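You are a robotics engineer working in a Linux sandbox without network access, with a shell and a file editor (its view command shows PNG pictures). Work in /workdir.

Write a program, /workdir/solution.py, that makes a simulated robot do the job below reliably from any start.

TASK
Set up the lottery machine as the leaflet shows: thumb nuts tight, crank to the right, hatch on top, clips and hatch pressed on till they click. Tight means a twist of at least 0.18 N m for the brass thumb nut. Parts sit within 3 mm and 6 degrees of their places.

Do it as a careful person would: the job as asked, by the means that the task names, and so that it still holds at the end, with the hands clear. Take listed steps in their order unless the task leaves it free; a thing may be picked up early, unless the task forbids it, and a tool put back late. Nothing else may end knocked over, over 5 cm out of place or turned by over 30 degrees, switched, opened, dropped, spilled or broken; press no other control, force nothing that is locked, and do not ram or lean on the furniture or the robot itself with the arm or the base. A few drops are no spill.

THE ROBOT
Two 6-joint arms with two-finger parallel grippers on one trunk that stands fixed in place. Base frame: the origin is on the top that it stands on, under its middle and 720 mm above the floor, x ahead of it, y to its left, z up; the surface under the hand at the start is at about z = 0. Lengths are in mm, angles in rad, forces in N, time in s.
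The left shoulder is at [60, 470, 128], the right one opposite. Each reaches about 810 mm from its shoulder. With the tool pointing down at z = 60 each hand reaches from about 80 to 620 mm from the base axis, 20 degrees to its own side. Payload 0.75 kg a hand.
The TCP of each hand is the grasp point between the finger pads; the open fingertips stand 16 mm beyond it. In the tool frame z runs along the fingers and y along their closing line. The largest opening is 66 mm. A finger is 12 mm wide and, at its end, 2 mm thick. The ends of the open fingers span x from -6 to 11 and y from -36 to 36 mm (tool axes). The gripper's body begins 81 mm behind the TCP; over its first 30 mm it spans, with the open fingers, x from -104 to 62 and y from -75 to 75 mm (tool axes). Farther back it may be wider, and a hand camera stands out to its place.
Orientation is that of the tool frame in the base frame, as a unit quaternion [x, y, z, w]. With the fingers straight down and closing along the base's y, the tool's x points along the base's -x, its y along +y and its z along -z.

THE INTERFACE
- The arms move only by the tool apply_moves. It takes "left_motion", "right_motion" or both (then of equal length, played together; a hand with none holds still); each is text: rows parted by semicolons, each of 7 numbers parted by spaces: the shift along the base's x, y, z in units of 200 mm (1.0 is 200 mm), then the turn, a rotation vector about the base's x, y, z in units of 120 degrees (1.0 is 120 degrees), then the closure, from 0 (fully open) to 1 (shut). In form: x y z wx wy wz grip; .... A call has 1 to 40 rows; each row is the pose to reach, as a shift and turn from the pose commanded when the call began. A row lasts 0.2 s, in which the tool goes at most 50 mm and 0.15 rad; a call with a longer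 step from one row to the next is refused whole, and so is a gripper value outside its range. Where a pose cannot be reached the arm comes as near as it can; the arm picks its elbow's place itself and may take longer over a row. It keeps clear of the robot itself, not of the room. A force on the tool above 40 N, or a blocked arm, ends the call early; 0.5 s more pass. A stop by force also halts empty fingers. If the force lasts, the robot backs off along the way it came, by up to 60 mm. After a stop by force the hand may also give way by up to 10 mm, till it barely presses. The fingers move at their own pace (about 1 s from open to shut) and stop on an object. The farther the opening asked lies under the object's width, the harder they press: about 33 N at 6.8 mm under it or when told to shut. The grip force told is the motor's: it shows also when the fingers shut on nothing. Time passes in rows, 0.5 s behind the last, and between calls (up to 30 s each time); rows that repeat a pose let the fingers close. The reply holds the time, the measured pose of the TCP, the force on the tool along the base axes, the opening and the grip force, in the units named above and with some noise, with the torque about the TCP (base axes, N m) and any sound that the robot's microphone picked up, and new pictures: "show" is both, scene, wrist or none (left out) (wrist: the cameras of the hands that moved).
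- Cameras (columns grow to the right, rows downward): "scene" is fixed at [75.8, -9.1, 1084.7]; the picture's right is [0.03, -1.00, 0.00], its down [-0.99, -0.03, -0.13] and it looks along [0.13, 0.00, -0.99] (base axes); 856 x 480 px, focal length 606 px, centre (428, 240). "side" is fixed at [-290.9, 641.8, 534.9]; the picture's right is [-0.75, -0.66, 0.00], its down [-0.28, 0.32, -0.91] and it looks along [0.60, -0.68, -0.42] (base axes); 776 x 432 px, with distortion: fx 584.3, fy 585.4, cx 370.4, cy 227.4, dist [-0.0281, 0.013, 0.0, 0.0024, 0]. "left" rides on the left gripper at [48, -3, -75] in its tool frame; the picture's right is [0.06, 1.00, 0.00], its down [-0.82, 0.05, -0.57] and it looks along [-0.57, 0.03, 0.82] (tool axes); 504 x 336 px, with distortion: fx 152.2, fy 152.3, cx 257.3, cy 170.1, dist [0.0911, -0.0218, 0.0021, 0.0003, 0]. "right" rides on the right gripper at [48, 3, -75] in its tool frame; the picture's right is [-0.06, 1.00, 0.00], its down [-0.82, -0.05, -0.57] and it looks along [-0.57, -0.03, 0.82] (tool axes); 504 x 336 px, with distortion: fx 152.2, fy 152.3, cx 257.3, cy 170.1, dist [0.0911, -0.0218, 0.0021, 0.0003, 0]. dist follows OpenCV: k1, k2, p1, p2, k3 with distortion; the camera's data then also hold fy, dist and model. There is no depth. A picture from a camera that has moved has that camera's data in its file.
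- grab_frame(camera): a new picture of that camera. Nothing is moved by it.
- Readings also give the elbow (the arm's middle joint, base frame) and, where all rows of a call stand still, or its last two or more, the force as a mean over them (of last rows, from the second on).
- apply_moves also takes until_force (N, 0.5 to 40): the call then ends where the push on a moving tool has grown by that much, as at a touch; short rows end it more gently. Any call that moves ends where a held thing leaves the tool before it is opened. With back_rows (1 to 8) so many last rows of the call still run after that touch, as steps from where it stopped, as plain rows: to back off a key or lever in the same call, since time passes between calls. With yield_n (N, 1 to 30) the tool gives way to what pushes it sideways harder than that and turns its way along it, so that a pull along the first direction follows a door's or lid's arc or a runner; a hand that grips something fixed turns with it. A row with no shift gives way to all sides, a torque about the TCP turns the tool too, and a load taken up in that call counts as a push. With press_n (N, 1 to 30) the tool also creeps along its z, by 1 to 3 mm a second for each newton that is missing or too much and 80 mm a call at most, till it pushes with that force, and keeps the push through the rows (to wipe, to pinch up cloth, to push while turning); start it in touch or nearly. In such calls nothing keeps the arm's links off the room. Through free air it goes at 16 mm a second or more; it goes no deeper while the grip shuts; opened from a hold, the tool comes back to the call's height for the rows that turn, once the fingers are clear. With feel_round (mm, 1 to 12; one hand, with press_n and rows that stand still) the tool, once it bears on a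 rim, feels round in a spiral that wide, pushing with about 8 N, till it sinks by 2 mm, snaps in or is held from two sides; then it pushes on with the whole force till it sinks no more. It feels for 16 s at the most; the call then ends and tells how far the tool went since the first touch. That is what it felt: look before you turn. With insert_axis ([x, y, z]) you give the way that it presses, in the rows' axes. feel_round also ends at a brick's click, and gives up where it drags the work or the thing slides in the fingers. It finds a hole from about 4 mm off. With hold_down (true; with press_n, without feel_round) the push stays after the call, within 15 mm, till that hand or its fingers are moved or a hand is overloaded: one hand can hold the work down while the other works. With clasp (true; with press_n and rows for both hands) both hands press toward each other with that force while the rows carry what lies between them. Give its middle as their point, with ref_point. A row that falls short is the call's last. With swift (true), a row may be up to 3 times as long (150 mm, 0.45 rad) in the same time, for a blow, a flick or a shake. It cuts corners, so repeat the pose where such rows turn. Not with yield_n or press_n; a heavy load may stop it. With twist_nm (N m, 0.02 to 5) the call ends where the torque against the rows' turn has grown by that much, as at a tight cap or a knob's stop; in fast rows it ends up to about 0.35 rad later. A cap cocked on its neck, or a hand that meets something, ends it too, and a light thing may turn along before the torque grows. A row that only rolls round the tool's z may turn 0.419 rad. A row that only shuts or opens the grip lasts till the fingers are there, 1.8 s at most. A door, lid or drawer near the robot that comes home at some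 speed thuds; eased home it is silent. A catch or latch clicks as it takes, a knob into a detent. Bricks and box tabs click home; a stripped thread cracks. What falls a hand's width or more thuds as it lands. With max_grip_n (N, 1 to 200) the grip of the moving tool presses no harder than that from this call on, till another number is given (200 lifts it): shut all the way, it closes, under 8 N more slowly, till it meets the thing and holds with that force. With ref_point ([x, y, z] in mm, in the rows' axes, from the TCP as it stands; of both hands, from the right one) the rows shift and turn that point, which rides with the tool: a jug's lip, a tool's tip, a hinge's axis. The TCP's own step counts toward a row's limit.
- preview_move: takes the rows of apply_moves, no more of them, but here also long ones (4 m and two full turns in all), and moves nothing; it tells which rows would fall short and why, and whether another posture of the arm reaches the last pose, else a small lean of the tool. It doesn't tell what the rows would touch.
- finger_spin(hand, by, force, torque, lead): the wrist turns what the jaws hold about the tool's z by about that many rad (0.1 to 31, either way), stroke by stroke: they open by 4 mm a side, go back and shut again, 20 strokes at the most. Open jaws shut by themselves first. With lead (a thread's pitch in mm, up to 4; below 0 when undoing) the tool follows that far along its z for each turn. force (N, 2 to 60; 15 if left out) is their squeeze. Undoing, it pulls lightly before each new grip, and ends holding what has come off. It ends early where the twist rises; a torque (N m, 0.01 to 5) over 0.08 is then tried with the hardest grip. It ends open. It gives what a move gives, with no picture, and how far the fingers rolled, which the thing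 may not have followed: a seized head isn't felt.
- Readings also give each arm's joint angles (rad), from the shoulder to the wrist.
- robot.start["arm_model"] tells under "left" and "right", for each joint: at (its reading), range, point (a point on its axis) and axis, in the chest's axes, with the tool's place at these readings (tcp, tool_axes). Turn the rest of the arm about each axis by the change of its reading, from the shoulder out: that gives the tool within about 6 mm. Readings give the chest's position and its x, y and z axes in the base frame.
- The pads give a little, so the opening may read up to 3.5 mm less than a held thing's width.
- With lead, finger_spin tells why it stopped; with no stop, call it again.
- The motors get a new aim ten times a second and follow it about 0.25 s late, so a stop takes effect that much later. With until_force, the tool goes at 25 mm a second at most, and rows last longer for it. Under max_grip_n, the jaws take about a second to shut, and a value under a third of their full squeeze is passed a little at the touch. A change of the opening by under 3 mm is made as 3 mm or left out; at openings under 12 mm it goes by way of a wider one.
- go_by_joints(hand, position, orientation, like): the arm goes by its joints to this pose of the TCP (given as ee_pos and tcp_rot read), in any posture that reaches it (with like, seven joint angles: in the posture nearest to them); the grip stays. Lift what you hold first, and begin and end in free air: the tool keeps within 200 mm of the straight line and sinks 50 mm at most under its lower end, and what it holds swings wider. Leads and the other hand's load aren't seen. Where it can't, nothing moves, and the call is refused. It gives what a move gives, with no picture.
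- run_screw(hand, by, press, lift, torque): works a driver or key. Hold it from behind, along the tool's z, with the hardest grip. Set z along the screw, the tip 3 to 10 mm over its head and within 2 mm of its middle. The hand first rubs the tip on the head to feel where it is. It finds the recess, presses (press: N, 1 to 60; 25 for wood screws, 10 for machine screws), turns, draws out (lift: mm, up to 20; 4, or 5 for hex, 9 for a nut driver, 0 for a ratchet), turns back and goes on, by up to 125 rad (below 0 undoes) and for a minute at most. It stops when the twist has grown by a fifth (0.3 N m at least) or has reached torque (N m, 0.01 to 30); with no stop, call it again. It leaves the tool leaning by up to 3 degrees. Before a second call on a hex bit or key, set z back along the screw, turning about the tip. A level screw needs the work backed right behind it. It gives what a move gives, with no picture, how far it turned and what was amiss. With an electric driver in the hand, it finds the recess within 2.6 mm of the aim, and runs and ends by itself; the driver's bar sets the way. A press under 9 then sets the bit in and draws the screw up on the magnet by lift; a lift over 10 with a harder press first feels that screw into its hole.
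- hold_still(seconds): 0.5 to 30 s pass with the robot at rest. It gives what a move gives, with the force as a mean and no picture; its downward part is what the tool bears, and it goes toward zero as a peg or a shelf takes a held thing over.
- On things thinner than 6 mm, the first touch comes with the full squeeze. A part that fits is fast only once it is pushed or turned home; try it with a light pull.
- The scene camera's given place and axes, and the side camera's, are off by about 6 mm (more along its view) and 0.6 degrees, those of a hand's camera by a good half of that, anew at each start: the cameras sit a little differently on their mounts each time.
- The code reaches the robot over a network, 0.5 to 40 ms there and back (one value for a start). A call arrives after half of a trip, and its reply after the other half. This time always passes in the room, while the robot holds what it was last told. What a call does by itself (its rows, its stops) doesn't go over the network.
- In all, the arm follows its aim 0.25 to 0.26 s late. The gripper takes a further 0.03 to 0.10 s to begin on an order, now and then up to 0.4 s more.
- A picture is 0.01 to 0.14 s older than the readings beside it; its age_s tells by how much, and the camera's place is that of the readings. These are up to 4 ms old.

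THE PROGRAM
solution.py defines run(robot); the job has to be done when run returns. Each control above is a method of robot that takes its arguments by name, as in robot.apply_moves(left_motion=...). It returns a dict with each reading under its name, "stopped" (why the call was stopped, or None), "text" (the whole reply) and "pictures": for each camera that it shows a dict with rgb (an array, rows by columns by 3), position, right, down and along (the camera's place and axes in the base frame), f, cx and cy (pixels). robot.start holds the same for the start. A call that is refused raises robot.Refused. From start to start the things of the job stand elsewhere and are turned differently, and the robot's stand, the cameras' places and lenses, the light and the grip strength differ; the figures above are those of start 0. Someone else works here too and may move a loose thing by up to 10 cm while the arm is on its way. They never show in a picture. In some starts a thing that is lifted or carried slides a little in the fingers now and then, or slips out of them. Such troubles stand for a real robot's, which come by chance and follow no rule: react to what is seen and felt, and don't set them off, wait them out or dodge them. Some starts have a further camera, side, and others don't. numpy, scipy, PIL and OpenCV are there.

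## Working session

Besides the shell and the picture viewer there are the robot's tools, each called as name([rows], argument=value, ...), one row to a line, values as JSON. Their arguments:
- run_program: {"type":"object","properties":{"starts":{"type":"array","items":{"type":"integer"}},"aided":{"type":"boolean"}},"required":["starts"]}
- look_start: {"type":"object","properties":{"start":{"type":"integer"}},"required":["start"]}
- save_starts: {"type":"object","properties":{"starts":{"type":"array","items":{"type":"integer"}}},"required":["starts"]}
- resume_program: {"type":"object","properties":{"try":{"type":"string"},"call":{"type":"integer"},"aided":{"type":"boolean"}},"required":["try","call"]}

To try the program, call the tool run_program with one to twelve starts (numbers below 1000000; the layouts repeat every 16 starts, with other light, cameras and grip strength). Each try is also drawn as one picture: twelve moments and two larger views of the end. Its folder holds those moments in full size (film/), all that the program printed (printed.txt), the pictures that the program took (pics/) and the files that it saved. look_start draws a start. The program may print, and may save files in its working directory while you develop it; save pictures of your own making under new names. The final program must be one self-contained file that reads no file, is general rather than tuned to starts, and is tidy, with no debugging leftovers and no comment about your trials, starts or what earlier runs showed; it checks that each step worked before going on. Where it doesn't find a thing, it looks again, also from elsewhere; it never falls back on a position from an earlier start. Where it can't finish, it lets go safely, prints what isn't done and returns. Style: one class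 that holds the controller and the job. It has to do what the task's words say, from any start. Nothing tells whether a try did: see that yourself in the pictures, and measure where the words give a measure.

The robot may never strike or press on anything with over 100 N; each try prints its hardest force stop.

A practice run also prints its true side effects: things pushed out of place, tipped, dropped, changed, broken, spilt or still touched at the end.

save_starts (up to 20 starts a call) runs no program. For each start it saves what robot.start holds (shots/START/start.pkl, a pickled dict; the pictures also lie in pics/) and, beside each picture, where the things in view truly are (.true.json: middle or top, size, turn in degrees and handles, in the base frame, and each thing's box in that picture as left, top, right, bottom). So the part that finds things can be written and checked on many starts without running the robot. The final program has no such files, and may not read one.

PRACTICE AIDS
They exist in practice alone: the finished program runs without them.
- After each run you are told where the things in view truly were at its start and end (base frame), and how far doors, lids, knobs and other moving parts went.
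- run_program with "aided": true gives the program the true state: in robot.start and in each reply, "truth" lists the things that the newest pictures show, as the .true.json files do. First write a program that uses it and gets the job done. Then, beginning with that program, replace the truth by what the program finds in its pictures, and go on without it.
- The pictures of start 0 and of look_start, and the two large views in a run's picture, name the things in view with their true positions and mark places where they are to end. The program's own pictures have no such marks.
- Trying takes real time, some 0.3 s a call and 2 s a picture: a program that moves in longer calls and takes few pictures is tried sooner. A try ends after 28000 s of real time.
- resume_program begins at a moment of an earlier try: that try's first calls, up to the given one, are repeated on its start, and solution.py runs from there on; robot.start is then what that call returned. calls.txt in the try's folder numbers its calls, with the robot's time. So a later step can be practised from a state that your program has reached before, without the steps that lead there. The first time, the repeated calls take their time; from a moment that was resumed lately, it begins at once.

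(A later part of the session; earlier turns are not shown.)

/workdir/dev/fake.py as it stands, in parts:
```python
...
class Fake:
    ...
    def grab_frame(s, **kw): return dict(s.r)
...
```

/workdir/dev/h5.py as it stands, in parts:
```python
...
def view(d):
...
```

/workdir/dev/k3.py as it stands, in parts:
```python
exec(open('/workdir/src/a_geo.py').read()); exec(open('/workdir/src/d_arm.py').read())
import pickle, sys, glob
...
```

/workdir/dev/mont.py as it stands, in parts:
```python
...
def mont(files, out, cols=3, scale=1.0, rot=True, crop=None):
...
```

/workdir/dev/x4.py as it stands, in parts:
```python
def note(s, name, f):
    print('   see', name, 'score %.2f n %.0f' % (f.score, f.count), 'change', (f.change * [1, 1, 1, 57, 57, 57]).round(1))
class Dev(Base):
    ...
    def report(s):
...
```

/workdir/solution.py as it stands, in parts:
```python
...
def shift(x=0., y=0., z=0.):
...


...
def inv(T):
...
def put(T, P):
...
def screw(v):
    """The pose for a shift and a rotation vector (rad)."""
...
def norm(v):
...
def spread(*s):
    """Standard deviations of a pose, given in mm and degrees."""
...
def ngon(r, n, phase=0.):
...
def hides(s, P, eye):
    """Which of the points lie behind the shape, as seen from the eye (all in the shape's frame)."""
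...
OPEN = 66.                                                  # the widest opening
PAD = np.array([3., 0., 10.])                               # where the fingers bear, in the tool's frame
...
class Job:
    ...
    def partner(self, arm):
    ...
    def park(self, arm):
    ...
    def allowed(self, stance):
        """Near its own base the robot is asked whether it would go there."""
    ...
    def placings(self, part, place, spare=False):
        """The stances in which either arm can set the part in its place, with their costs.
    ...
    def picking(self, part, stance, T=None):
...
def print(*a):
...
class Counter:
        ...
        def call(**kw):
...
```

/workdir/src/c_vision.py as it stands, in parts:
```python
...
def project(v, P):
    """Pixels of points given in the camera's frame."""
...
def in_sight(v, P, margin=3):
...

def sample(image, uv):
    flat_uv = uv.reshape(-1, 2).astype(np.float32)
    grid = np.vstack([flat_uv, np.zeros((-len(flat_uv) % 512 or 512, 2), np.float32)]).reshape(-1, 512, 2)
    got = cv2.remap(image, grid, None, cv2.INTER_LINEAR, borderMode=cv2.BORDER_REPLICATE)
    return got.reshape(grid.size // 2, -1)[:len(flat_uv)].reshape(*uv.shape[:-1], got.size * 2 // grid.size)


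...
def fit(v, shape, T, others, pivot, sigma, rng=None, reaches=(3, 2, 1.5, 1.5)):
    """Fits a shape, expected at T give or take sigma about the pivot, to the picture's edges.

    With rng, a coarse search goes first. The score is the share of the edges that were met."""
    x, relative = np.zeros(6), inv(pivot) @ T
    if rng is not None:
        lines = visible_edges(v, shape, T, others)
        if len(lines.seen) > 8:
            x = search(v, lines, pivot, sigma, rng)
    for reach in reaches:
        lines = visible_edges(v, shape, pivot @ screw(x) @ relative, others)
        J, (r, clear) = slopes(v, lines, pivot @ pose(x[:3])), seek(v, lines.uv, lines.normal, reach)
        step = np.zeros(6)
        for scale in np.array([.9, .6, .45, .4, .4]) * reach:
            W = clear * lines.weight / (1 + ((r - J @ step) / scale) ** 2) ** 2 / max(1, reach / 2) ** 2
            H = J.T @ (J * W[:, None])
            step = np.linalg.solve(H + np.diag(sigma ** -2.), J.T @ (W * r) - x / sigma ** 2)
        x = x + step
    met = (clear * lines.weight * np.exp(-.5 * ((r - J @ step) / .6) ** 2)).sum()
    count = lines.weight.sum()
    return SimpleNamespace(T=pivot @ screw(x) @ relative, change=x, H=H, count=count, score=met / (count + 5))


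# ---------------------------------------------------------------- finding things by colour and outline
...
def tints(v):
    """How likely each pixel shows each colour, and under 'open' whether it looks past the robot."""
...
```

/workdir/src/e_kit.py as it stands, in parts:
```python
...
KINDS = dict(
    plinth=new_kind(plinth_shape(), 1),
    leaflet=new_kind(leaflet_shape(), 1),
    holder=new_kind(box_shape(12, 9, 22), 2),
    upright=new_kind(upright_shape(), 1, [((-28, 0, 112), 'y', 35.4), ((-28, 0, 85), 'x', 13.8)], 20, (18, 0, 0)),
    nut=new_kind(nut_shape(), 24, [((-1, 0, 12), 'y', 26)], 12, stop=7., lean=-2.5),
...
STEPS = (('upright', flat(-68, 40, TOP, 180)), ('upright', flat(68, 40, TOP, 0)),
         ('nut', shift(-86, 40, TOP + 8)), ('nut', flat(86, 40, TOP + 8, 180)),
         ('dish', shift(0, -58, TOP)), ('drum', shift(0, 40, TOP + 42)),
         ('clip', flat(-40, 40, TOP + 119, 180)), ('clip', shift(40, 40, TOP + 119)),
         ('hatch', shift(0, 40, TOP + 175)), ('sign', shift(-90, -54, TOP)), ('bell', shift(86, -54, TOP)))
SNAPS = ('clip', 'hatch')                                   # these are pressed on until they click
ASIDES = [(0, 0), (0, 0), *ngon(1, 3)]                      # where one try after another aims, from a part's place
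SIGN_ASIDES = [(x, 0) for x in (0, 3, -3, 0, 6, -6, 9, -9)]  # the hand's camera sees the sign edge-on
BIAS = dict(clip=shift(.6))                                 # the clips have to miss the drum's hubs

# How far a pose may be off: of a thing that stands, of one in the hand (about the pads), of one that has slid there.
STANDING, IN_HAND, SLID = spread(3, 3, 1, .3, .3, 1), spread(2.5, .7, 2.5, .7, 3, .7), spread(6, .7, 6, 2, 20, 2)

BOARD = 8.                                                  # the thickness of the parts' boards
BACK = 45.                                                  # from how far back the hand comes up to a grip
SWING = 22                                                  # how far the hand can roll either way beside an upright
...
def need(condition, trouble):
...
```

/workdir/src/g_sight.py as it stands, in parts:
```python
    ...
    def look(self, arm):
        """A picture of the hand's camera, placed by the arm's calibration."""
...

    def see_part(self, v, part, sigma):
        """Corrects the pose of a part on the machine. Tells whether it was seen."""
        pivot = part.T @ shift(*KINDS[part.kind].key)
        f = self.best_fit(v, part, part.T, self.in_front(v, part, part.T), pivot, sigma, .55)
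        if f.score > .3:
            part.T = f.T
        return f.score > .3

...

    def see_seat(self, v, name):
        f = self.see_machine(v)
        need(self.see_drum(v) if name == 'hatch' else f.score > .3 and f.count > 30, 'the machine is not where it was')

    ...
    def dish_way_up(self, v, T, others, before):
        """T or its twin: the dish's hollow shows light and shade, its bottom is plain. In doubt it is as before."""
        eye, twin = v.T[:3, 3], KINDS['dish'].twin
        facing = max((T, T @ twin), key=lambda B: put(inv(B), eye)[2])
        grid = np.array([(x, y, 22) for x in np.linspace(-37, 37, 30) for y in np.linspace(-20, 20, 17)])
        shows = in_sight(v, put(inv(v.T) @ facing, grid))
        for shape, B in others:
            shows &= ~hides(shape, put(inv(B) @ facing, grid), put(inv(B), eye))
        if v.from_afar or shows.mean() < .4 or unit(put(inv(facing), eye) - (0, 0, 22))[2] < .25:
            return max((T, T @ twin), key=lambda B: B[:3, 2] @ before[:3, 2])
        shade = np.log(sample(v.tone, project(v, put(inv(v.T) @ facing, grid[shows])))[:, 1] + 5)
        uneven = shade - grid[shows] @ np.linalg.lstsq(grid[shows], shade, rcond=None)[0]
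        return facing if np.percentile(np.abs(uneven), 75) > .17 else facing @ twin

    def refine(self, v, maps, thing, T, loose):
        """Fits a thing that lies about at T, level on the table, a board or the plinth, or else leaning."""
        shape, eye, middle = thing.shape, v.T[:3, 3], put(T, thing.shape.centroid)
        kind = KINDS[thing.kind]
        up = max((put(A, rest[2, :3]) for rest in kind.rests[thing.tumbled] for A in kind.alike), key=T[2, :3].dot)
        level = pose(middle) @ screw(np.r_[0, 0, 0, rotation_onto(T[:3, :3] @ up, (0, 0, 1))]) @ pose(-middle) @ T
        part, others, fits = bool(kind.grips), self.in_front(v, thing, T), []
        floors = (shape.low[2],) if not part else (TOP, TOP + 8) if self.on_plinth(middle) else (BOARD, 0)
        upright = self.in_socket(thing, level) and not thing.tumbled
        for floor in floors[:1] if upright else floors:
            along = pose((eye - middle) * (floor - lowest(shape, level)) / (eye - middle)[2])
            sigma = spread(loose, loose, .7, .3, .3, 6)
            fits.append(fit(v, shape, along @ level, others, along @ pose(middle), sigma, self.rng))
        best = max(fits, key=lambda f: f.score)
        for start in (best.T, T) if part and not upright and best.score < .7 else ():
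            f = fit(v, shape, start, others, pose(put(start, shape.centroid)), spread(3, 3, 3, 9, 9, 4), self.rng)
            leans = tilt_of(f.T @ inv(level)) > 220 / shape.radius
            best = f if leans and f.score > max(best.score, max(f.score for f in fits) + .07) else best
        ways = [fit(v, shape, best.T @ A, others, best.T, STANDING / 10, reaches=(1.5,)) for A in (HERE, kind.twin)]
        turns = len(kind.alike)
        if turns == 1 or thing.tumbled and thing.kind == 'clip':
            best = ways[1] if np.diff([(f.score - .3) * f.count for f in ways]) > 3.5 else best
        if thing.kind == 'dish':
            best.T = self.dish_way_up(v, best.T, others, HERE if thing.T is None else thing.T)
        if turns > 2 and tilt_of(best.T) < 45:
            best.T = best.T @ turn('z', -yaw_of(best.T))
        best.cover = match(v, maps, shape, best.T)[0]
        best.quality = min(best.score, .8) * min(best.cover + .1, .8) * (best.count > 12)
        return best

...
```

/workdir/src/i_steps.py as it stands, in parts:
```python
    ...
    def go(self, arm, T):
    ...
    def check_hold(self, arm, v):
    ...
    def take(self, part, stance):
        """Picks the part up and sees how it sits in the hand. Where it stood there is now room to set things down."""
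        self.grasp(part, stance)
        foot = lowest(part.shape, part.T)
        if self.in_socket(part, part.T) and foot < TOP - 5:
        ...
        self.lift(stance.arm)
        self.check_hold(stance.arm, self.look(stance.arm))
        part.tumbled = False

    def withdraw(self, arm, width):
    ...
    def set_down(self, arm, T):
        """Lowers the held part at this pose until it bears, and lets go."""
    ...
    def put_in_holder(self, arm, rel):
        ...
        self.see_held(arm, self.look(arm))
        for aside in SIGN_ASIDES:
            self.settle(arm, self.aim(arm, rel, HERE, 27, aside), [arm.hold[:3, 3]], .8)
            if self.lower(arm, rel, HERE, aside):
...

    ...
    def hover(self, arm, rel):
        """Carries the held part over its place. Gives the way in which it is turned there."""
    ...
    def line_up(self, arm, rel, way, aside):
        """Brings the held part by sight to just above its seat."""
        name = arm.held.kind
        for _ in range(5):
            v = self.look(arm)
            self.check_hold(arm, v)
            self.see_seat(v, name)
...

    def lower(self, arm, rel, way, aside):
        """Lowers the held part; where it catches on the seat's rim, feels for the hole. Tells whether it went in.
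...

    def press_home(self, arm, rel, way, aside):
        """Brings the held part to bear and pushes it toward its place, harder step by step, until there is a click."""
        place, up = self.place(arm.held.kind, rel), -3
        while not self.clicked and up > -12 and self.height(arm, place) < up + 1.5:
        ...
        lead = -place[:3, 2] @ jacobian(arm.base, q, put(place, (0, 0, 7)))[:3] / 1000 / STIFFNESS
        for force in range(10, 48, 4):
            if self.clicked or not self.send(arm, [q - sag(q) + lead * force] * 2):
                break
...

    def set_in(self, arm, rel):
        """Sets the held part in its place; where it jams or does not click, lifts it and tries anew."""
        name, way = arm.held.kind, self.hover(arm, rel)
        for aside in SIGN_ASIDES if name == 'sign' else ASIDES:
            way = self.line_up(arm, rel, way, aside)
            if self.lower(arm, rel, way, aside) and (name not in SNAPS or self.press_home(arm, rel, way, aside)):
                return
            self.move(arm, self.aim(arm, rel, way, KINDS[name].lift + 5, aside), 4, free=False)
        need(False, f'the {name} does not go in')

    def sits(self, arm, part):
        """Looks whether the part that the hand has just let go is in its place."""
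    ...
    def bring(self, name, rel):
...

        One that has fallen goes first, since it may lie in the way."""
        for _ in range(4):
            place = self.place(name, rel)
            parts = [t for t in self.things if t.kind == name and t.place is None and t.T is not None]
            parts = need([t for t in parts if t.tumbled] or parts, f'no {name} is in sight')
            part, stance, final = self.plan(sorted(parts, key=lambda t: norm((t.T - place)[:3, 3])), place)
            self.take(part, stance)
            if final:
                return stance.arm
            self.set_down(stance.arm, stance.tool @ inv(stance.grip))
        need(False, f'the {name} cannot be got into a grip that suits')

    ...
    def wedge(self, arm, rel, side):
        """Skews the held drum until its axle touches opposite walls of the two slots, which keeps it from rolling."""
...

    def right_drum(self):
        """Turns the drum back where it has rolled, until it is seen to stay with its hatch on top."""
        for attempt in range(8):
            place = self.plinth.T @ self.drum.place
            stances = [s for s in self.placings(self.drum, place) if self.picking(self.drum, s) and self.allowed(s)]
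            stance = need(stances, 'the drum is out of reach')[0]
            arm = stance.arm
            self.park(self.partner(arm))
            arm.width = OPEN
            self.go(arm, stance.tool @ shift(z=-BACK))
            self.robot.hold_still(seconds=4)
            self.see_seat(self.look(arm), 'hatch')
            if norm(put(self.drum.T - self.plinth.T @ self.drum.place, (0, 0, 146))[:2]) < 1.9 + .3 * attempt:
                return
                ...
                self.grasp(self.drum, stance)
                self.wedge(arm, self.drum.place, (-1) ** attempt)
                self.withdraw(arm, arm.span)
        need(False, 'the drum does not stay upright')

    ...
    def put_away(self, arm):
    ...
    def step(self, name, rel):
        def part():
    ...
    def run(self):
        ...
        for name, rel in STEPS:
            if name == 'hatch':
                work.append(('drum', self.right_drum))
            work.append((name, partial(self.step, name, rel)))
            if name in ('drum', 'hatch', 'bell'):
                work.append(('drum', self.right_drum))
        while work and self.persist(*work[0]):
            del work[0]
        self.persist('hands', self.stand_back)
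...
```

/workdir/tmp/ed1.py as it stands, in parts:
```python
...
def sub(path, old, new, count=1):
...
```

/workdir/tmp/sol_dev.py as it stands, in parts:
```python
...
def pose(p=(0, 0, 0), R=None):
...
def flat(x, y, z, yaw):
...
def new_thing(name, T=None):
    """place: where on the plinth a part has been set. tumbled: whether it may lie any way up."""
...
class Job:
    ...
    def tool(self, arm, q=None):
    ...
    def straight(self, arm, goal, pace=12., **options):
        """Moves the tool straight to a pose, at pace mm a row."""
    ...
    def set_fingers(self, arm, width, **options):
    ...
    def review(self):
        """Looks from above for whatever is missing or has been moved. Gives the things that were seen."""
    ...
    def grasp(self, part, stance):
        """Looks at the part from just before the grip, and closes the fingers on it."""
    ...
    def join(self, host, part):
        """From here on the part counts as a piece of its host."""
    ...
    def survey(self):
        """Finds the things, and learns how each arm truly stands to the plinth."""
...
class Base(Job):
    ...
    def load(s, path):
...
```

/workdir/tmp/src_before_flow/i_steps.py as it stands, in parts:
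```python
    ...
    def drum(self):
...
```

View /workdir/tmp/m.png

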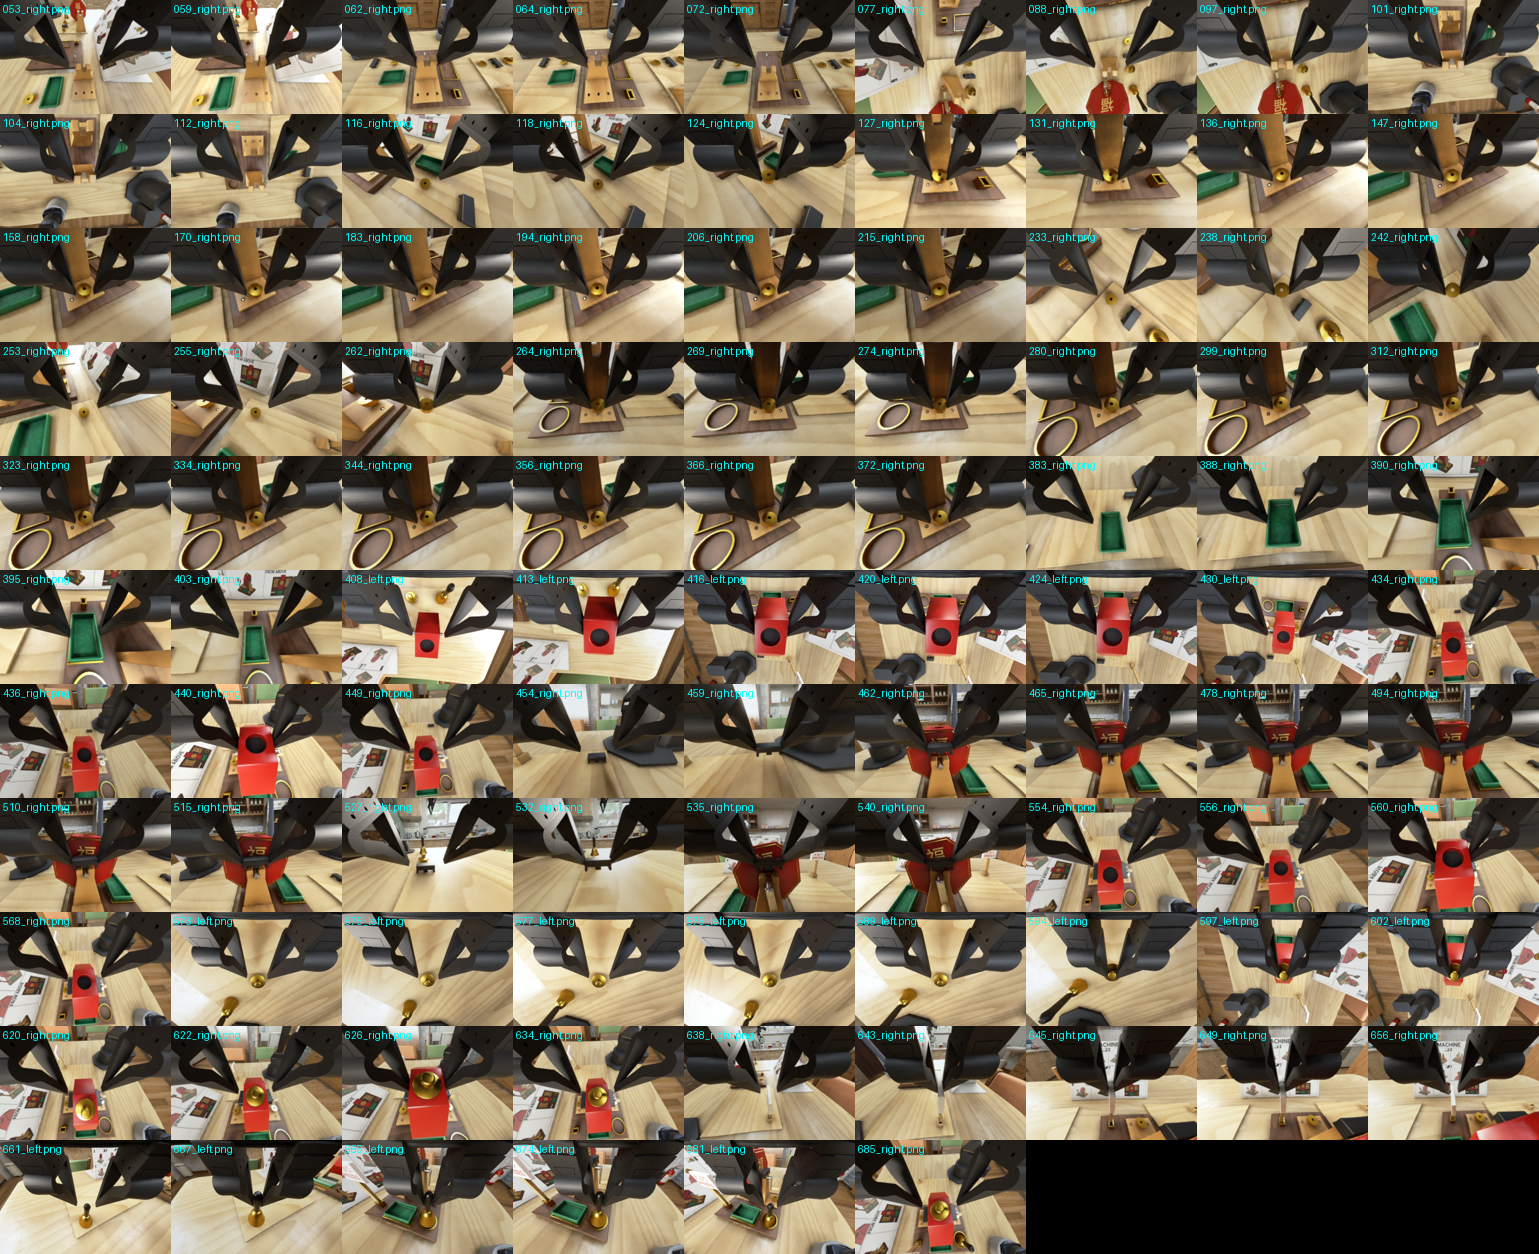

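```bash
cd /workdir; grep -n -A3 'def ngon' src/a_geo.py; python3 - <<'E'
import sys; sys.path.insert(0,'dev')
from mont import mont
P='runs/047_start158/pics/'
mont([P+f'{n}_right.png' for n in (465,478,494,510,515,540)]+['runs/047_start127/pics/535_right.png','runs/047_start127/pics/506_right.png'],'tmp/m.png',4,3.4,crop=(200,75,310,185))
E
grep -h -B1 'pressed' runs/04[0-38]*/log.txt runs/03[6-9]*/log.txt | head -0
for f in runs/04[0-38]*/log.txt runs/03[6-9]*/log.txt; do grep -v '   see\|   spot\|   call\|    at' $f | awk -v f=$f '/plan /{k=$2; l=$0; sub(/.*lean/,"",l); split(l,a," "); lean=a[1]; s=""} /   down/{x=$0; sub(/ *down [0-9]* /,"",x); sub(/ F.*/,"",x); s=s x} /pressed/{if(k=="clip") print substr(f,6,12), lean, $2, s; s=""}'; done | sort -k2 -n | cut -c1-150
```

```text
102:def ngon(r, n, phase=0.):
103-    a = phase + np.arange(n) * 2 * np.pi / n
104-    return np.c_[r * np.cos(a), r * np.sin(a)]
105-
036_start80/ 20 True [0.8 0.6 2. ][-0.8  0.2 -0.4]
036_start83/ 20 True [-0.7  0.4 -0. ][-1.1 -0.1 -0.1]
036_start84/ 20 True [-0.1  0.2  1. ][-0.8 -0.2  0.3]
036_start87/ 20 True [-0.3 -0.5  0.2][-0.4 -0.4  0. ]
036_start87/ 20 True [-0.7  0.2  0.3][-0.9 -0.5 -0.1]
036_start89/ 20 True [-0.9 -0.2  0.7][-0.9 -0.3  0.5]
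036_start90/ 20 True [-0.6  0.2 -0.5][-0.7  0.1 -0.5]
036_start90/ 20 True [-0.8 -0.1  0.5][-0.7 -0.1 -0.1]
036_start91/ 20 True [ 2.1 -0.2 -0.1][ 0. -0. -0.]
036_start91/ 20 True [-0.4  0.3  0.5][-1.1 -0.  -0.1]
036_start92/ 20 True [ 0.1  0.6 -0. ][-1.  -0.1 -0.2]
036_start93/ 20 True [0.3 0.4 0.6][-0.2  0.   0.4]
040_start100 20 True [-0.2  0.8  0.6][-0.9  0.  -0.1]
040_start101 20 True [-0.1  0.4 -0.2][-0.6  0.1 -0.4]
040_start101 20 True [-0.5 -0.1  0.1][-0.9  0.7  0. ]
040_start102 20 True [-0.4 -0.1  0.9][-0.7  0.4 -0.1]
040_start103 20 True [-0.6  0.2  0. ][-0.3 -0.1  0. ]
040_start103 20 True [-0.6 -0.1  1.1][-1.1  0.1 -0.5]
040_start105 20 True [-0.4  0.7 -0. ][-0.3  0.4 -0. ]
040_start105 20 True [-0.5 -0.3 -0. ][-0.7  0.1 -0.4]
040_start106 20 True [ 0.2  0.6 -0.1][-0.5  0.4 -0.2]
040_start106 20 True [ 0.3 -0.4  1.4][-0.1 -0.4  1.1]
040_start110 20 True [-1.6 -0.  -0.7][-1.3  0.2 -1.4]
040_start98/ 20 True [-0.7  0.3 -0.1][-1.  -0.  -0.3]
040_start99/ 20 True [-0.7  0.4 -0. ][-0.8  0.1 -0. ]
043_start107 20 True [-0.7  0.3  0.1][-0.9  0.3 -0.2]
043_start107 20 True [0.3 0.6 0.8][-0.6 -0.  -0.2]
043_start108 20 True [-0.2  0.5 -0.3][-0.4 -0.1 -0.4]
048_start127 20 True [-0.9 -0.3  0. ][-0.6 -0.3 -0.1]
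036_start83/ 30 True [ 0.1 -0.5  0.7][-0.5 -0.1  0.2]
036_start84/ 30 True [-0.1 -0.4  0.8][-0.7  0.3  0.2]
036_start89/ 30 True [-0.4 -0.6  0.2][-0.9  0.2  0.3]
036_start92/ 30 True [ 0.3 -0.6  1. ][-0.6  0.  -0.3]
036_start93/ 30 True [-0.4 -0.5  0.2][-0.9 -0.2 -0.3]
036_start94/ 30 True [-0.4 -0.2  0.2][-0.3  0.2 -0. ]
040_start100 30 True [-0.3  0.4  0.1][-0.6  0.5 -0. ]
040_start98/ 30 True [-0.6 -0.1  0.7][-0.9 -0.   0. ]
040_start99/ 30 True [-0.8 -0.   0.4][-1.4 -0.  -0.6]
043_start108 30 True [-0.4  0.1  1.3][-0.9  0.6  0.1]
036_start80/ 40 True [-1.   0.8  0.1][-0.8 -0.1  0.1]
036_start94/ 40 True [-0.1  0.5  1. ][-0.3 -0.4  0.5]
040_start102 40 True [-0.9  0.4 -0.4][-1.   0.1 -0.4]
040_start110 40 True [-0.5 -0.1  1.8][-0.7 -0.6  0.3]
048_start127 50 True [-0.1  0.4  0.4][-1.9  0.4  0.1]
```

View /workdir/tmp/m.png

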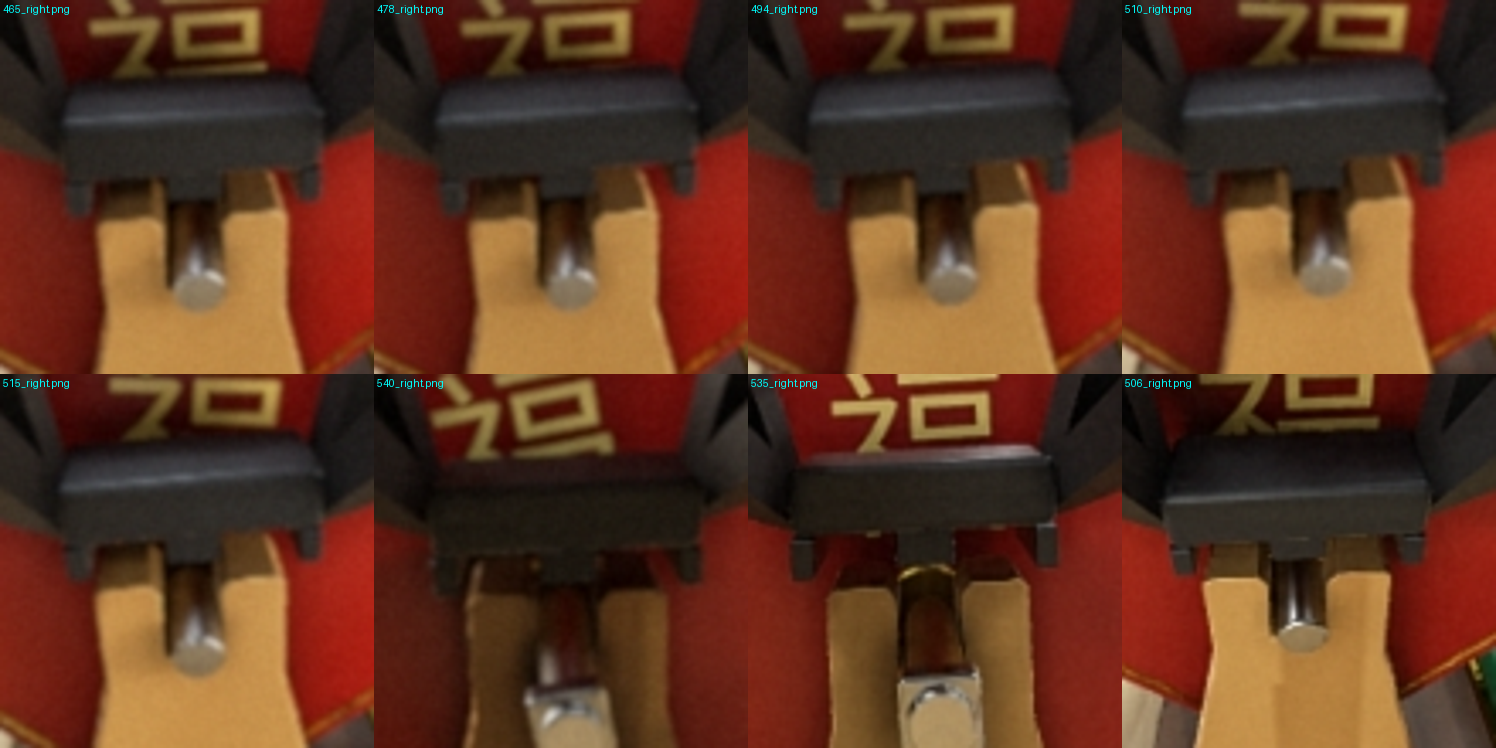

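```bash
cd /workdir/tmp; cat ed1.py; cat > e.py <<'E'
from ed1 import sub
S='/workdir/src/'
sub(S+'e_kit.py', """ASIDES = [(0, 0), (0, 0), *ngon(1, 3)]                      # where one try after another aims, from a part's place
SIGN_ASIDES = [(x, 0) for x in (0, 3, -3, 0, 6, -6, 9, -9)]  # the hand's camera sees the sign edge-on
BIAS = dict(clip=shift(.6))                                 # the clips have to miss the drum's hubs
""", """BIAS = dict(clip=shift(.6))                                 # the clips have to miss the drum's hubs

# Where one try after another aims, from a part's place. Nothing guides a clip along the axle; the sign is seen edge-on.
ASIDES = dict.fromkeys(KINDS, [(0, 0), (0, 0), *ngon(1, 3)])
ASIDES.update(clip=[(0, 0), (1.2, -.4), (-1.2, .6), (0, 0), (2.4, .6), (-2, -.4)],
              sign=[(x, 0) for x in (0, 3, -3, 0, 6, -6, 9, -9)])
""")
sub(S+'c_vision.py', """    With rng, a coarse search goes first. The score is the share of the edges that were met.\"\"\"""",
"""    With rng, a coarse search goes first. The score is the share of the edges that were met; the proof is how many
    more were met than by chance.\"\"\"""")
sub(S+'c_vision.py', """    met = (clear * lines.weight * np.exp(-.5 * ((r - J @ step) / .6) ** 2)).sum()
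    count = lines.weight.sum()
    return SimpleNamespace(T=pivot @ screw(x) @ relative, change=x, H=H, count=count, score=met / (count + 5))
""", """    count = lines.weight.sum()
    score = (clear * lines.weight * np.exp(-.5 * ((r - J @ step) / .6) ** 2)).sum() / (count + 5)
    return SimpleNamespace(T=pivot @ screw(x) @ relative, H=H, count=count, score=score, proof=(score - .3) * count)
""")
sub(S+'g_sight.py', """            best = ways[1] if np.diff([(f.score - .3) * f.count for f in ways]) > 3.5 else best
""", """            best = ways[1] if ways[1].proof > ways[0].proof + 3.5 else best
""")
sub(S+'g_sight.py', """    def see_part(self, v, part, sigma):
""", """    def turned_over(self, arm, v):
        \"\"\"Tells, and notes, whether a held nut or clip shows to be the other way up than it was taken for.\"\"\"
        def best(T):
            return max((fit(v, arm.held.shape, T, v.robot, v.tool @ shift(*PAD), spread(3, 1, 3, 1, 5, 1), rng)
                        for rng in (None, self.rng, self.rng)), key=lambda f: f.proof)

        if arm.held.kind in ('nut', 'clip'):
            twin = best(v.tool @ arm.hold @ shift(z=3) @ KINDS[arm.held.kind].twin)
            if twin.proof > best(v.tool @ arm.hold).proof + 3.5:
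                arm.hold = inv(v.tool) @ twin.T
                return True
        return False

    def see_part(self, v, part, sigma):
""")
sub(S+'g_sight.py', """    def see_seat(self, v, name):
""", """    def clip_gone(self, v, clip):
        \"\"\"Whether the place of a clip's back is in view and shows nothing black.\"\"\"
        back = put(clip.T, [(x, y, 19) for x in (-5, 0, 5) for y in np.linspace(-17, 17, 7)])
        shows = unhidden(v, back, v.robot + [(self.drum.shape, self.drum.T)])
        return shows.mean() > .3 and sample(tints(v)['black'], project(v, put(inv(v.T), back[shows]))).mean() < .18

    def see_seat(self, v, name):
""")
sub(S+'g_sight.py', """        shows = in_sight(v, put(inv(v.T) @ facing, grid))
        for shape, B in others:
            shows &= ~hides(shape, put(inv(B) @ facing, grid), put(inv(B), eye))
""", """        shows = unhidden(v, put(facing, grid), others)
""")
sub(S+'c_vision.py', """def sample(image, uv):
""", """def unhidden(v, P, others):
    \"\"\"Which of these points of the room the view shows past the others (shape, pose).\"\"\"
    shows = in_sight(v, put(inv(v.T), P))
    for shape, T in others:
        shows &= ~hides(shape, put(inv(T), P), put(inv(T), v.T[:3, 3]))
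    return shows


def sample(image, uv):
""")
I=S+'i_steps.py'
sub(I, """        \"\"\"Picks the part up and sees how it sits in the hand. Where it stood there is now room to set things down.\"\"\"
""", """        \"\"\"Picks the part up and sees how it sits in the hand. Tells whether it is the way up that it seemed to be.

        Where it stood there is now room to set things down.\"\"\"
""")
sub(I, """        self.check_hold(stance.arm, self.look(stance.arm))
        part.tumbled = False
""", """        v = self.look(stance.arm)
        self.check_hold(stance.arm, v)
        part.tumbled = False
        return not self.turned_over(stance.arm, v)
""")
sub(I, "        for aside in SIGN_ASIDES:\n", "        for aside in ASIDES['sign']:\n")
sub(I, """    def press_home(self, arm, rel, way, aside):
        \"\"\"Brings the held part to bear and pushes it toward its place, harder step by step, until there is a click.\"\"\"
""", """    def press_home(self, arm, rel, way, aside, most):
        \"\"\"Brings the held part to bear and pushes it toward its place, harder step by step, until there is a click.\"\"\"
""")
sub(I, "        for force in range(10, 48, 4):\n", "        for force in range(10, most + 1, 4):\n")
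sub(I, """        \"\"\"Sets the held part in its place; where it jams or does not click, lifts it and tries anew.\"\"\"
        name, way = arm.held.kind, self.hover(arm, rel)
        for aside in SIGN_ASIDES if name == 'sign' else ASIDES:
            way = self.line_up(arm, rel, way, aside)
            if self.lower(arm, rel, way, aside) and (name not in SNAPS or self.press_home(arm, rel, way, aside)):
                return
""", """        \"\"\"Sets the held part in its place; where it jams or does not click, lifts it and tries anew.

        A hard push can shoot a jammed part out of the fingers, so that is left to the last tries.\"\"\"
        name, way = arm.held.kind, self.hover(arm, rel)
        for attempt, aside in enumerate(ASIDES[name]):
            way = self.line_up(arm, rel, way, aside)
            if self.lower(arm, rel, way, aside):
                if name not in SNAPS or self.press_home(arm, rel, way, aside, 30 + 2 * attempt):
                    return
""")
sub(I, """        for _ in range(4):
            place = self.place(name, rel)
""", """        for _ in range(5):
            place = self.place(name, rel)
""")
sub(I, """            self.take(part, stance)
            if final:
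                return stance.arm
            self.set_down(stance.arm, stance.tool @ inv(stance.grip))
""", """            if not self.take(part, stance):
                self.put_away(stance.arm)
            elif final:
                return stance.arm
            else:
                self.set_down(stance.arm, stance.tool @ inv(stance.grip))
""")
sub(I, """    def right_drum(self):
        \"\"\"Turns the drum back where it has rolled, until it is seen to stay with its hatch on top.\"\"\"
        for attempt in range(8):
            place = self.plinth.T @ self.drum.place
            stances = [s for s in self.placings(self.drum, place) if self.picking(self.drum, s) and self.allowed(s)]
            stance = need(stances, 'the drum is out of reach')[0]
            arm = stance.arm
            self.park(self.partner(arm))
            arm.width = OPEN
            self.go(arm, stance.tool @ shift(z=-BACK))
            self.robot.hold_still(seconds=4)
            self.see_seat(self.look(arm), 'hatch')
            if norm(""", """    def watch_drum(self):
        \"\"\"Waits with a hand over the drum and sees how that has come to rest. Gives the hand's stance and view.\"\"\"
        place = self.plinth.T @ self.drum.place
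        stances = [s for s in self.placings(self.drum, place) if self.picking(self.drum, s) and self.allowed(s)]
        stance = need(stances, 'the drum is out of reach')[0]
        self.park(self.partner(stance.arm))
        stance.arm.width = OPEN
        self.go(stance.arm, stance.tool @ shift(z=-BACK))
        self.robot.hold_still(seconds=4)
        v = self.look(stance.arm)
        self.see_seat(v, 'hatch')
        return stance, v

    def keep_clips(self):
        \"\"\"Looks whether both clips are still on. One that has come off is put on again at the next call.\"\"\"
        for name, rel in STEPS:
            if name == 'clip':
                self.step(name, rel)
        _, v = self.watch_drum()
        gone = [thing for thing in self.things if thing.kind == 'clip' and self.clip_gone(v, thing)]
        for clip in gone:
            clip.place, clip.tumbled = None, True
        need(not gone, 'a clip has come off')

    def right_drum(self):
        \"\"\"Turns the drum back where it has rolled, until it is seen to stay with its hatch on top.\"\"\"
        for attempt in range(8):
            stance, _ = self.watch_drum()
            if norm(""")
sub(I, """                self.wedge(arm, self.drum.place, (-1) ** attempt)
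                self.withdraw(arm, arm.span)
""", """                self.wedge(stance.arm, self.drum.place, (-1) ** attempt)
                self.withdraw(stance.arm, stance.arm.span)
""")
sub(I, """            if name == 'hatch':
                work.append(('drum', self.right_drum))
            work.append((name, partial(self.step, name, rel)))
            if name in ('drum', 'hatch', 'bell'):
                work.append(('drum', self.right_drum))
""", """            if name == 'hatch':
                work += [('clip', self.keep_clips), ('drum', self.right_drum)]
            work.append((name, partial(self.step, name, rel)))
            if name in ('drum', 'hatch'):
                work.append(('drum', self.right_drum))
        work += [('clip', self.keep_clips), ('drum', self.right_drum)]
""")
E
python3 e.py; cd ..; grep -n '\.change' src/*.py dev/x4.py; sed -i "s/, 'change', (f.change \* \[1, 1, 1, 57, 57, 57\]).round(1))/)/" dev/x4.py
cat >> dev/x4.py <<'E'
    def turned_over(s, arm, v):
        r = super().turned_over(arm, v)
        if r: print('  TURNED OVER', arm.held.kind, s.robot.n)
        return r
    def clip_gone(s, v, clip):
        r = super().clip_gone(v, clip); print('  clip gone', r); return r
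E
./mkfinal; python3 dev/lint.py; awk 'length>120' solution.py; ./mk dev/x4.py dev/r.py; cd tmp; (timeout 300 python3 ../dev/p4.py 11 nut clip > p4a.txt 2>&1 &  timeout 300 python3 ../dev/p4.py 5 nut clip > p4b.txt 2>&1; wait); cat p4a.txt p4b.txt
```

```text
import re
def sub(path, old, new, count=1):
    s=open(path).read()
    assert s.count(old)>=1, (path, old)
    assert count!=1 or s.count(old)==1, (path, old, s.count(old))
    open(path,'w').write(s.replace(old,new))
dev/x4.py:2:    print('   see', name, 'score %.2f n %.0f' % (f.score, f.count), 'change', (f.change * [1, 1, 1, 57, 57, 57]).round(1))
2054 solution.py
9b3efb8adbca3c4221d782b2561bfe67  solution.py
unused globals ['run']
unused methods []
unknown self attrs set()
nut up [0. 0. 1.] tilt 0 steady  ok 0s| ok 0s| 0 ok 2s
nut up [0.3 1.  0. ] tilt 90 steady  46 0 ok 3s| 0 ok 1s| 46 ok 2s
nut up [ 0.  0. -1.] tilt 180 steady  90 46 0 ok 5s| 90 46 ok 4s| 90 46 0 ok 6s
nut up [-0.7  0.2  0.7] tilt 46 steady  0 ok 1s| ok 0s| 0 ok 2s
clip up [0. 0. 1.] tilt 0 steady  0 ok 4s| ok 1s| 0 ok 3s
clip up [0. 1. 0.] tilt 90 steady  0 ok 3s| 90 0 ok 9s| 90 90 0 ok 16s
clip up [1. 0. 0.] tilt 90 steady  ok 1s| 0 0 ok 10s| 0 ok 3s
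clip up [ 0.  0. -1.] tilt 180 steady  90 ok 5s| 90 ok 4s| 90 ok 4s
nut up [0. 0. 1.] tilt 0 steady  ok 0s| ok 0s| 0 ok 2s
nut up [0.3 1.  0. ] tilt 90 steady  46 0 ok 3s| 0 ok 1s| 46 ok 2s
nut up [ 0.  0. -1.] tilt 180 steady  90 0 ok 3s| 90 46 0 ok 5s| 90 0 ok 3s
nut up [-0.7  0.2  0.7] tilt 46 steady  0 ok 1s| ok 0s| 0 ok 1s
clip up [0. 0. 1.] tilt 0 steady  ok 1s| ok 1s| ok 1s
clip up [0. 1. 0.] tilt 90 steady  90 0 ok 9s| 0 ok 3s| FAIL 5s
clip up [1. 0. 0.] tilt 90 steady  90 0 ok 10s| ok 1s| ok 1s
clip up [ 0.  0. -1.] tilt 180 steady  90 0 ok 9s| 90 ok 6s| 90 0 ok 9s
```

```bash
cd /workdir; cat > dev/w5.py <<'E'
def nut_test(robot):
    s = Dev(robot)
    nuts = [t for t in s.things if t.kind == 'nut']
    s.things = [t for t in s.things if t.kind not in ('upright', 'nut')]
    s.review()
    ups = [new_thing('upright') for _ in range(2)]
    for t, (_, rel) in zip(ups, STEPS):
        t.place = rel; s.join(s.plinth, t)
    s.survey()
    truth = robot.grab_frame(camera='scene')['truth']
    loose = [t for t in truth if 'nut' in t['name'] and t['centre'][2] < 30][0]; print(loose)
    nuts[0].place = STEPS[2][1]; nuts[0].T = s.plinth.T @ nuts[0].place
    nuts[1].T = flat(*loose['centre'][:2], 0, 0); nuts[1].tumbled = True
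    s.things += nuts
    s.spots += [(80, (368, 138, 8)), (80, (368, -278, 8))]
    s.done, s.last = 4, 5
    s.run(); s.report()
def clip_test(robot):
    s = Dev(robot); s.load('/workdir/runs/048_start127/state_536.pkl')
    rel = STEPS[6][1]; clip = [t for t in s.things if t.place is rel][0]; T = clip.T
    stance = s.placings(clip, T)[0]; arm = stance.arm
    s.grasp(clip, stance)
    for up in (4, 8, 14, 30): s.straight(arm, shift(z=up) @ stance.tool, 3, free=False)
    s.go(arm, pose((370, 120, 70) - stance.tool[:3, 3]) @ stance.tool)
    s.set_fingers(arm, 60); arm.held = None; clip.T = T
    s.report()
    s.run(); s.report()
def run(robot):
    (nut_test if robot.start['time_s'] < 800 else clip_test)(robot)
E
./mk dev/x4.py dev/w5.py; sed -n '222,227p' runs/047_start123/calls.txt; tail -3 runs/048_start127/calls.txt
```

```text
222 501.9 s apply_moves
223 507.3 s apply_moves
224 508.8 s apply_moves
225 508.9 s grab_frame
226 512.8 s grab_frame
227 524.4 s apply_moves
535 1054.4 s apply_moves
536 1056.5 s apply_moves
537 1056.5 s grab_frame
```

resume_program(try="047_start123", call=224, aided=true)

```text
start 123: the program crashed; ended at 676 s after 48 calls; force stops 0; side effects: none; picture: runs/049_start123/film.png
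truly, at the start (base frame, mm): lottery plinth middle [278.0, -52.0, 23.0], turned -95.0 degrees; drum upright middle [380.0, 138.0, 71.0], turned 90.0 degrees; drum upright middle [380.0, -278.0, 71.0], turned -90.0 degrees; red lottery drum middle [362.0, 299.0, 78.0], turned -90.0 degrees; green ball dish middle [275.0, -280.0, 19.0], turned -90.0 degrees; prize sign middle [385.0, -400.0, 78.0], turned -90.0 degrees; brass hand bell middle [34.0, 279.0, 47.0], turned 133.0 degrees; brass thumb nut middle [245.0, 120.0, 17.0], turned -90.0 degrees; black axle clip middle [245.0, 180.0, 18.0], turned -90.0 degrees; brass thumb nut middle [195.0, -295.0, 17.0], turned -90.0 degrees; black axle clip middle [112.0, -320.0, 10.0], turned -136.0 degrees; gold drum hatch middle [240.0, 250.0, 22.0], turned -90.0 degrees; large lottery parts board middle [320.0, 255.0, 4.0], turned -90.0 degrees; lottery machine leaflet middle [555.0, -50.0, 133.0], turned -90.0 degrees; small lottery parts board middle [295.0, -325.0, 15.0], turned -90.0 degrees
truly, at the end (base frame, mm): 
Traceback (most recent call last):
  File "solution.py", line 2218, in run
    (nut_test if robot.start['time_s'] < 800 else clip_test)(robot)
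    ~~~~~~~~~~~~~~~~~~~~~~~~~~~~~~~~~~~~~~~~~~~~~~~~~~~~~~~~^^^^^^^
  File "solution.py", line 2200, in nut_test
    loose = [t for t in truth if 'nut' in t['name'] and t['centre'][2] < 30][0]; print(loose)
            ~~~~~~~~~~~~~~~~~~~~~~~~~~~~~~~~~~~~~~~~~~~~~~~~~~~~~~~~~~~~~~~~^^^
IndexError: list index out of range
```

resume_program(try="048_start127", call=536, aided=true)

```text
start 127: the program crashed; ended at 1081 s after 11 calls; force stops 0; side effects: drum clip0 is still touched; picture: runs/050_start127/film.png
truly, at the start (base frame, mm): lottery plinth middle [278.0, -169.0, 23.0], turned -82.0 degrees; drum upright middle [380.0, 38.0, 71.0], turned 90.0 degrees; drum upright middle [380.0, -378.0, 71.0], turned -90.0 degrees; red lottery drum middle [362.0, 199.0, 78.0], turned -90.0 degrees; green ball dish middle [280.0, -406.0, 19.0], turned 169.0 degrees; prize sign middle [385.0, -500.0, 78.0], turned -90.0 degrees; brass hand bell middle [187.0, 244.0, 52.0], turned 10.0 degrees; brass thumb nut middle [233.0, 36.0, 17.0], turned -33.0 degrees; black axle clip middle [245.0, 80.0, 18.0], turned -90.0 degrees; brass thumb nut middle [184.0, -356.0, 17.0], turned -168.0 degrees; black axle clip middle [218.0, -482.0, 18.0], turned 95.0 degrees; gold drum hatch middle [240.0, 150.0, 22.0], turned -90.0 degrees; large lottery parts board middle [320.0, 155.0, 4.0], turned -90.0 degrees; lottery machine leaflet middle [558.0, -173.0, 133.0], turned -89.0 degrees; small lottery parts board middle [295.0, -425.0, 15.0], turned -90.0 degrees
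truly, at the end (base frame, mm): lottery plinth middle [277.0, -169.0, 23.0], turned -82.0 degrees; drum upright middle [307.0, -96.0, 84.0], turned 97.0 degrees; drum upright middle [326.0, -230.0, 84.0], turned -82.0 degrees; red lottery drum middle [320.0, -184.0, 134.0], turned -81.0 degrees; green ball dish middle [220.0, -177.0, 33.0], turned 98.0 degrees; prize sign middle [385.0, -500.0, 78.0], turned -90.0 degrees; brass hand bell middle [187.0, 244.0, 52.0], turned 10.0 degrees; brass thumb nut middle [305.0, -78.0, 38.0], turned 154.0 degrees; black axle clip middle [311.0, -124.0, 180.0], turned 98.0 degrees; brass thumb nut middle [329.0, -248.0, 38.0], turned -119.0 degrees; black axle clip middle [323.0, -202.0, 150.0], turned 98.0 degrees; gold drum hatch middle [240.0, 150.0, 22.0], turned -90.0 degrees; lottery machine leaflet middle [558.0, -173.0, 133.0], turned -89.0 degrees; large lottery parts board middle [320.0, 155.0, 4.0], turned -90.0 degrees; small lottery parts board middle [295.0, -425.0, 15.0], turned -90.0 degrees
Traceback (most recent call last):
  File "solution.py", line 2218, in run
    (nut_test if robot.start['time_s'] < 800 else clip_test)(robot)
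    ~~~~~~~~~~~~~~~~~~~~~~~~~~~~~~~~~~~~~~~~~~~~~~~~~~~~~~~~^^^^^^^
  File "solution.py", line 2213, in clip_test
    s.go(arm, pose((370, 120, 70) - stance.tool[:3, 3]) @ stance.tool)
    ~~~~^^^^^^^^^^^^^^^^^^^^^^^^^^^^^^^^^^^^^^^^^^^^^^^^^^^^^^^^^^^^^^
  File "solution.py", line 1583, in go
    need(q is not None and self.travel(arm, q), f'the {arm.name} hand did not get through')
    ~~~~^^^^^^^^^^^^^^^^^^^^^^^^^^^^^^^^^^^^^^^^^^^^^^^^^^^^^^^^^^^^^^^^^^^^^^^^^^^^^^^^^^^
  File "solution.py", line 848, in need
    raise RuntimeError(trouble)
RuntimeError: the right hand did not get through
```

```bash
cd /workdir; for d in runs/049* runs/050*; do echo "#### $d"; cat $d/printed.txt | tail -5; grep -v '   see\|     roll' $d/log.txt | cut -c1-200 | head -130; done
```

```text
#### runs/049_start123
    ~~~~~~~~~~~~~~~~~~~~~~~~~~~~~~~~~~~~~~~~~~~~~~~~~~~~~~~~^^^^^^^
  File "solution.py", line 2200, in nut_test
    loose = [t for t in truth if 'nut' in t['name'] and t['centre'][2] < 30][0]; print(loose)
            ~~~~~~~~~~~~~~~~~~~~~~~~~~~~~~~~~~~~~~~~~~~~~~~~~~~~~~~~~~~~~~~~^^^
IndexError: list index out of range
   spot 1 plinth q 0.41 [280. -54.   0.  -0.  -0. -95.]
   spot 1 leaflet q 0.44 [556. -55.  -0.   0.   0. -90.]
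   spot 1 drum q 0.56 [366. 316.  -0.   0.  -0. -90.]
   spot 1 dish q 0.55 [ 279. -283.   -0.   -0.   -0.   90.]
   spot 1 hatch q 0.54 [244. 247.  -0.  -0.  -0.  -0.]
   spot 1 bell q 0.47 [ 38. 274.   8.  -0.   0.  -0.]
   spot 1 sign q 0.44 [ 384. -399.    8.    0.    0.   90.]
   spot 1 clip q 0.61 [ 114. -319.    0.   -0.    0.   43.]
   spot 1 clip q 0.60 [246. 175.   8.   0.  -0.  90.]
calibrated left True [ 0.8 -0.4 -0.1 -4.3  0.2  2.3] [ 7.7  3.2 -1. ]
calibrated right True [-0.2  0.3 -0.1 -2.4 -0.6 -2.1] [-6.2  2.  -1.6]
#### runs/050_start127
    need(q is not None and self.travel(arm, q), f'the {arm.name} hand did not get through')
    ~~~~^^^^^^^^^^^^^^^^^^^^^^^^^^^^^^^^^^^^^^^^^^^^^^^^^^^^^^^^^^^^^^^^^^^^^^^^^^^^^^^^^^^
  File "solution.py", line 848, in need
    raise RuntimeError(trouble)
RuntimeError: the right hand did not get through
   drum tilt -5.6 [ 0.4  8.4 -0.9] [('ry drum', [320.0, -184.0, 134.0], -81.0, 5)]
   call 544 ['heard: pop']
```

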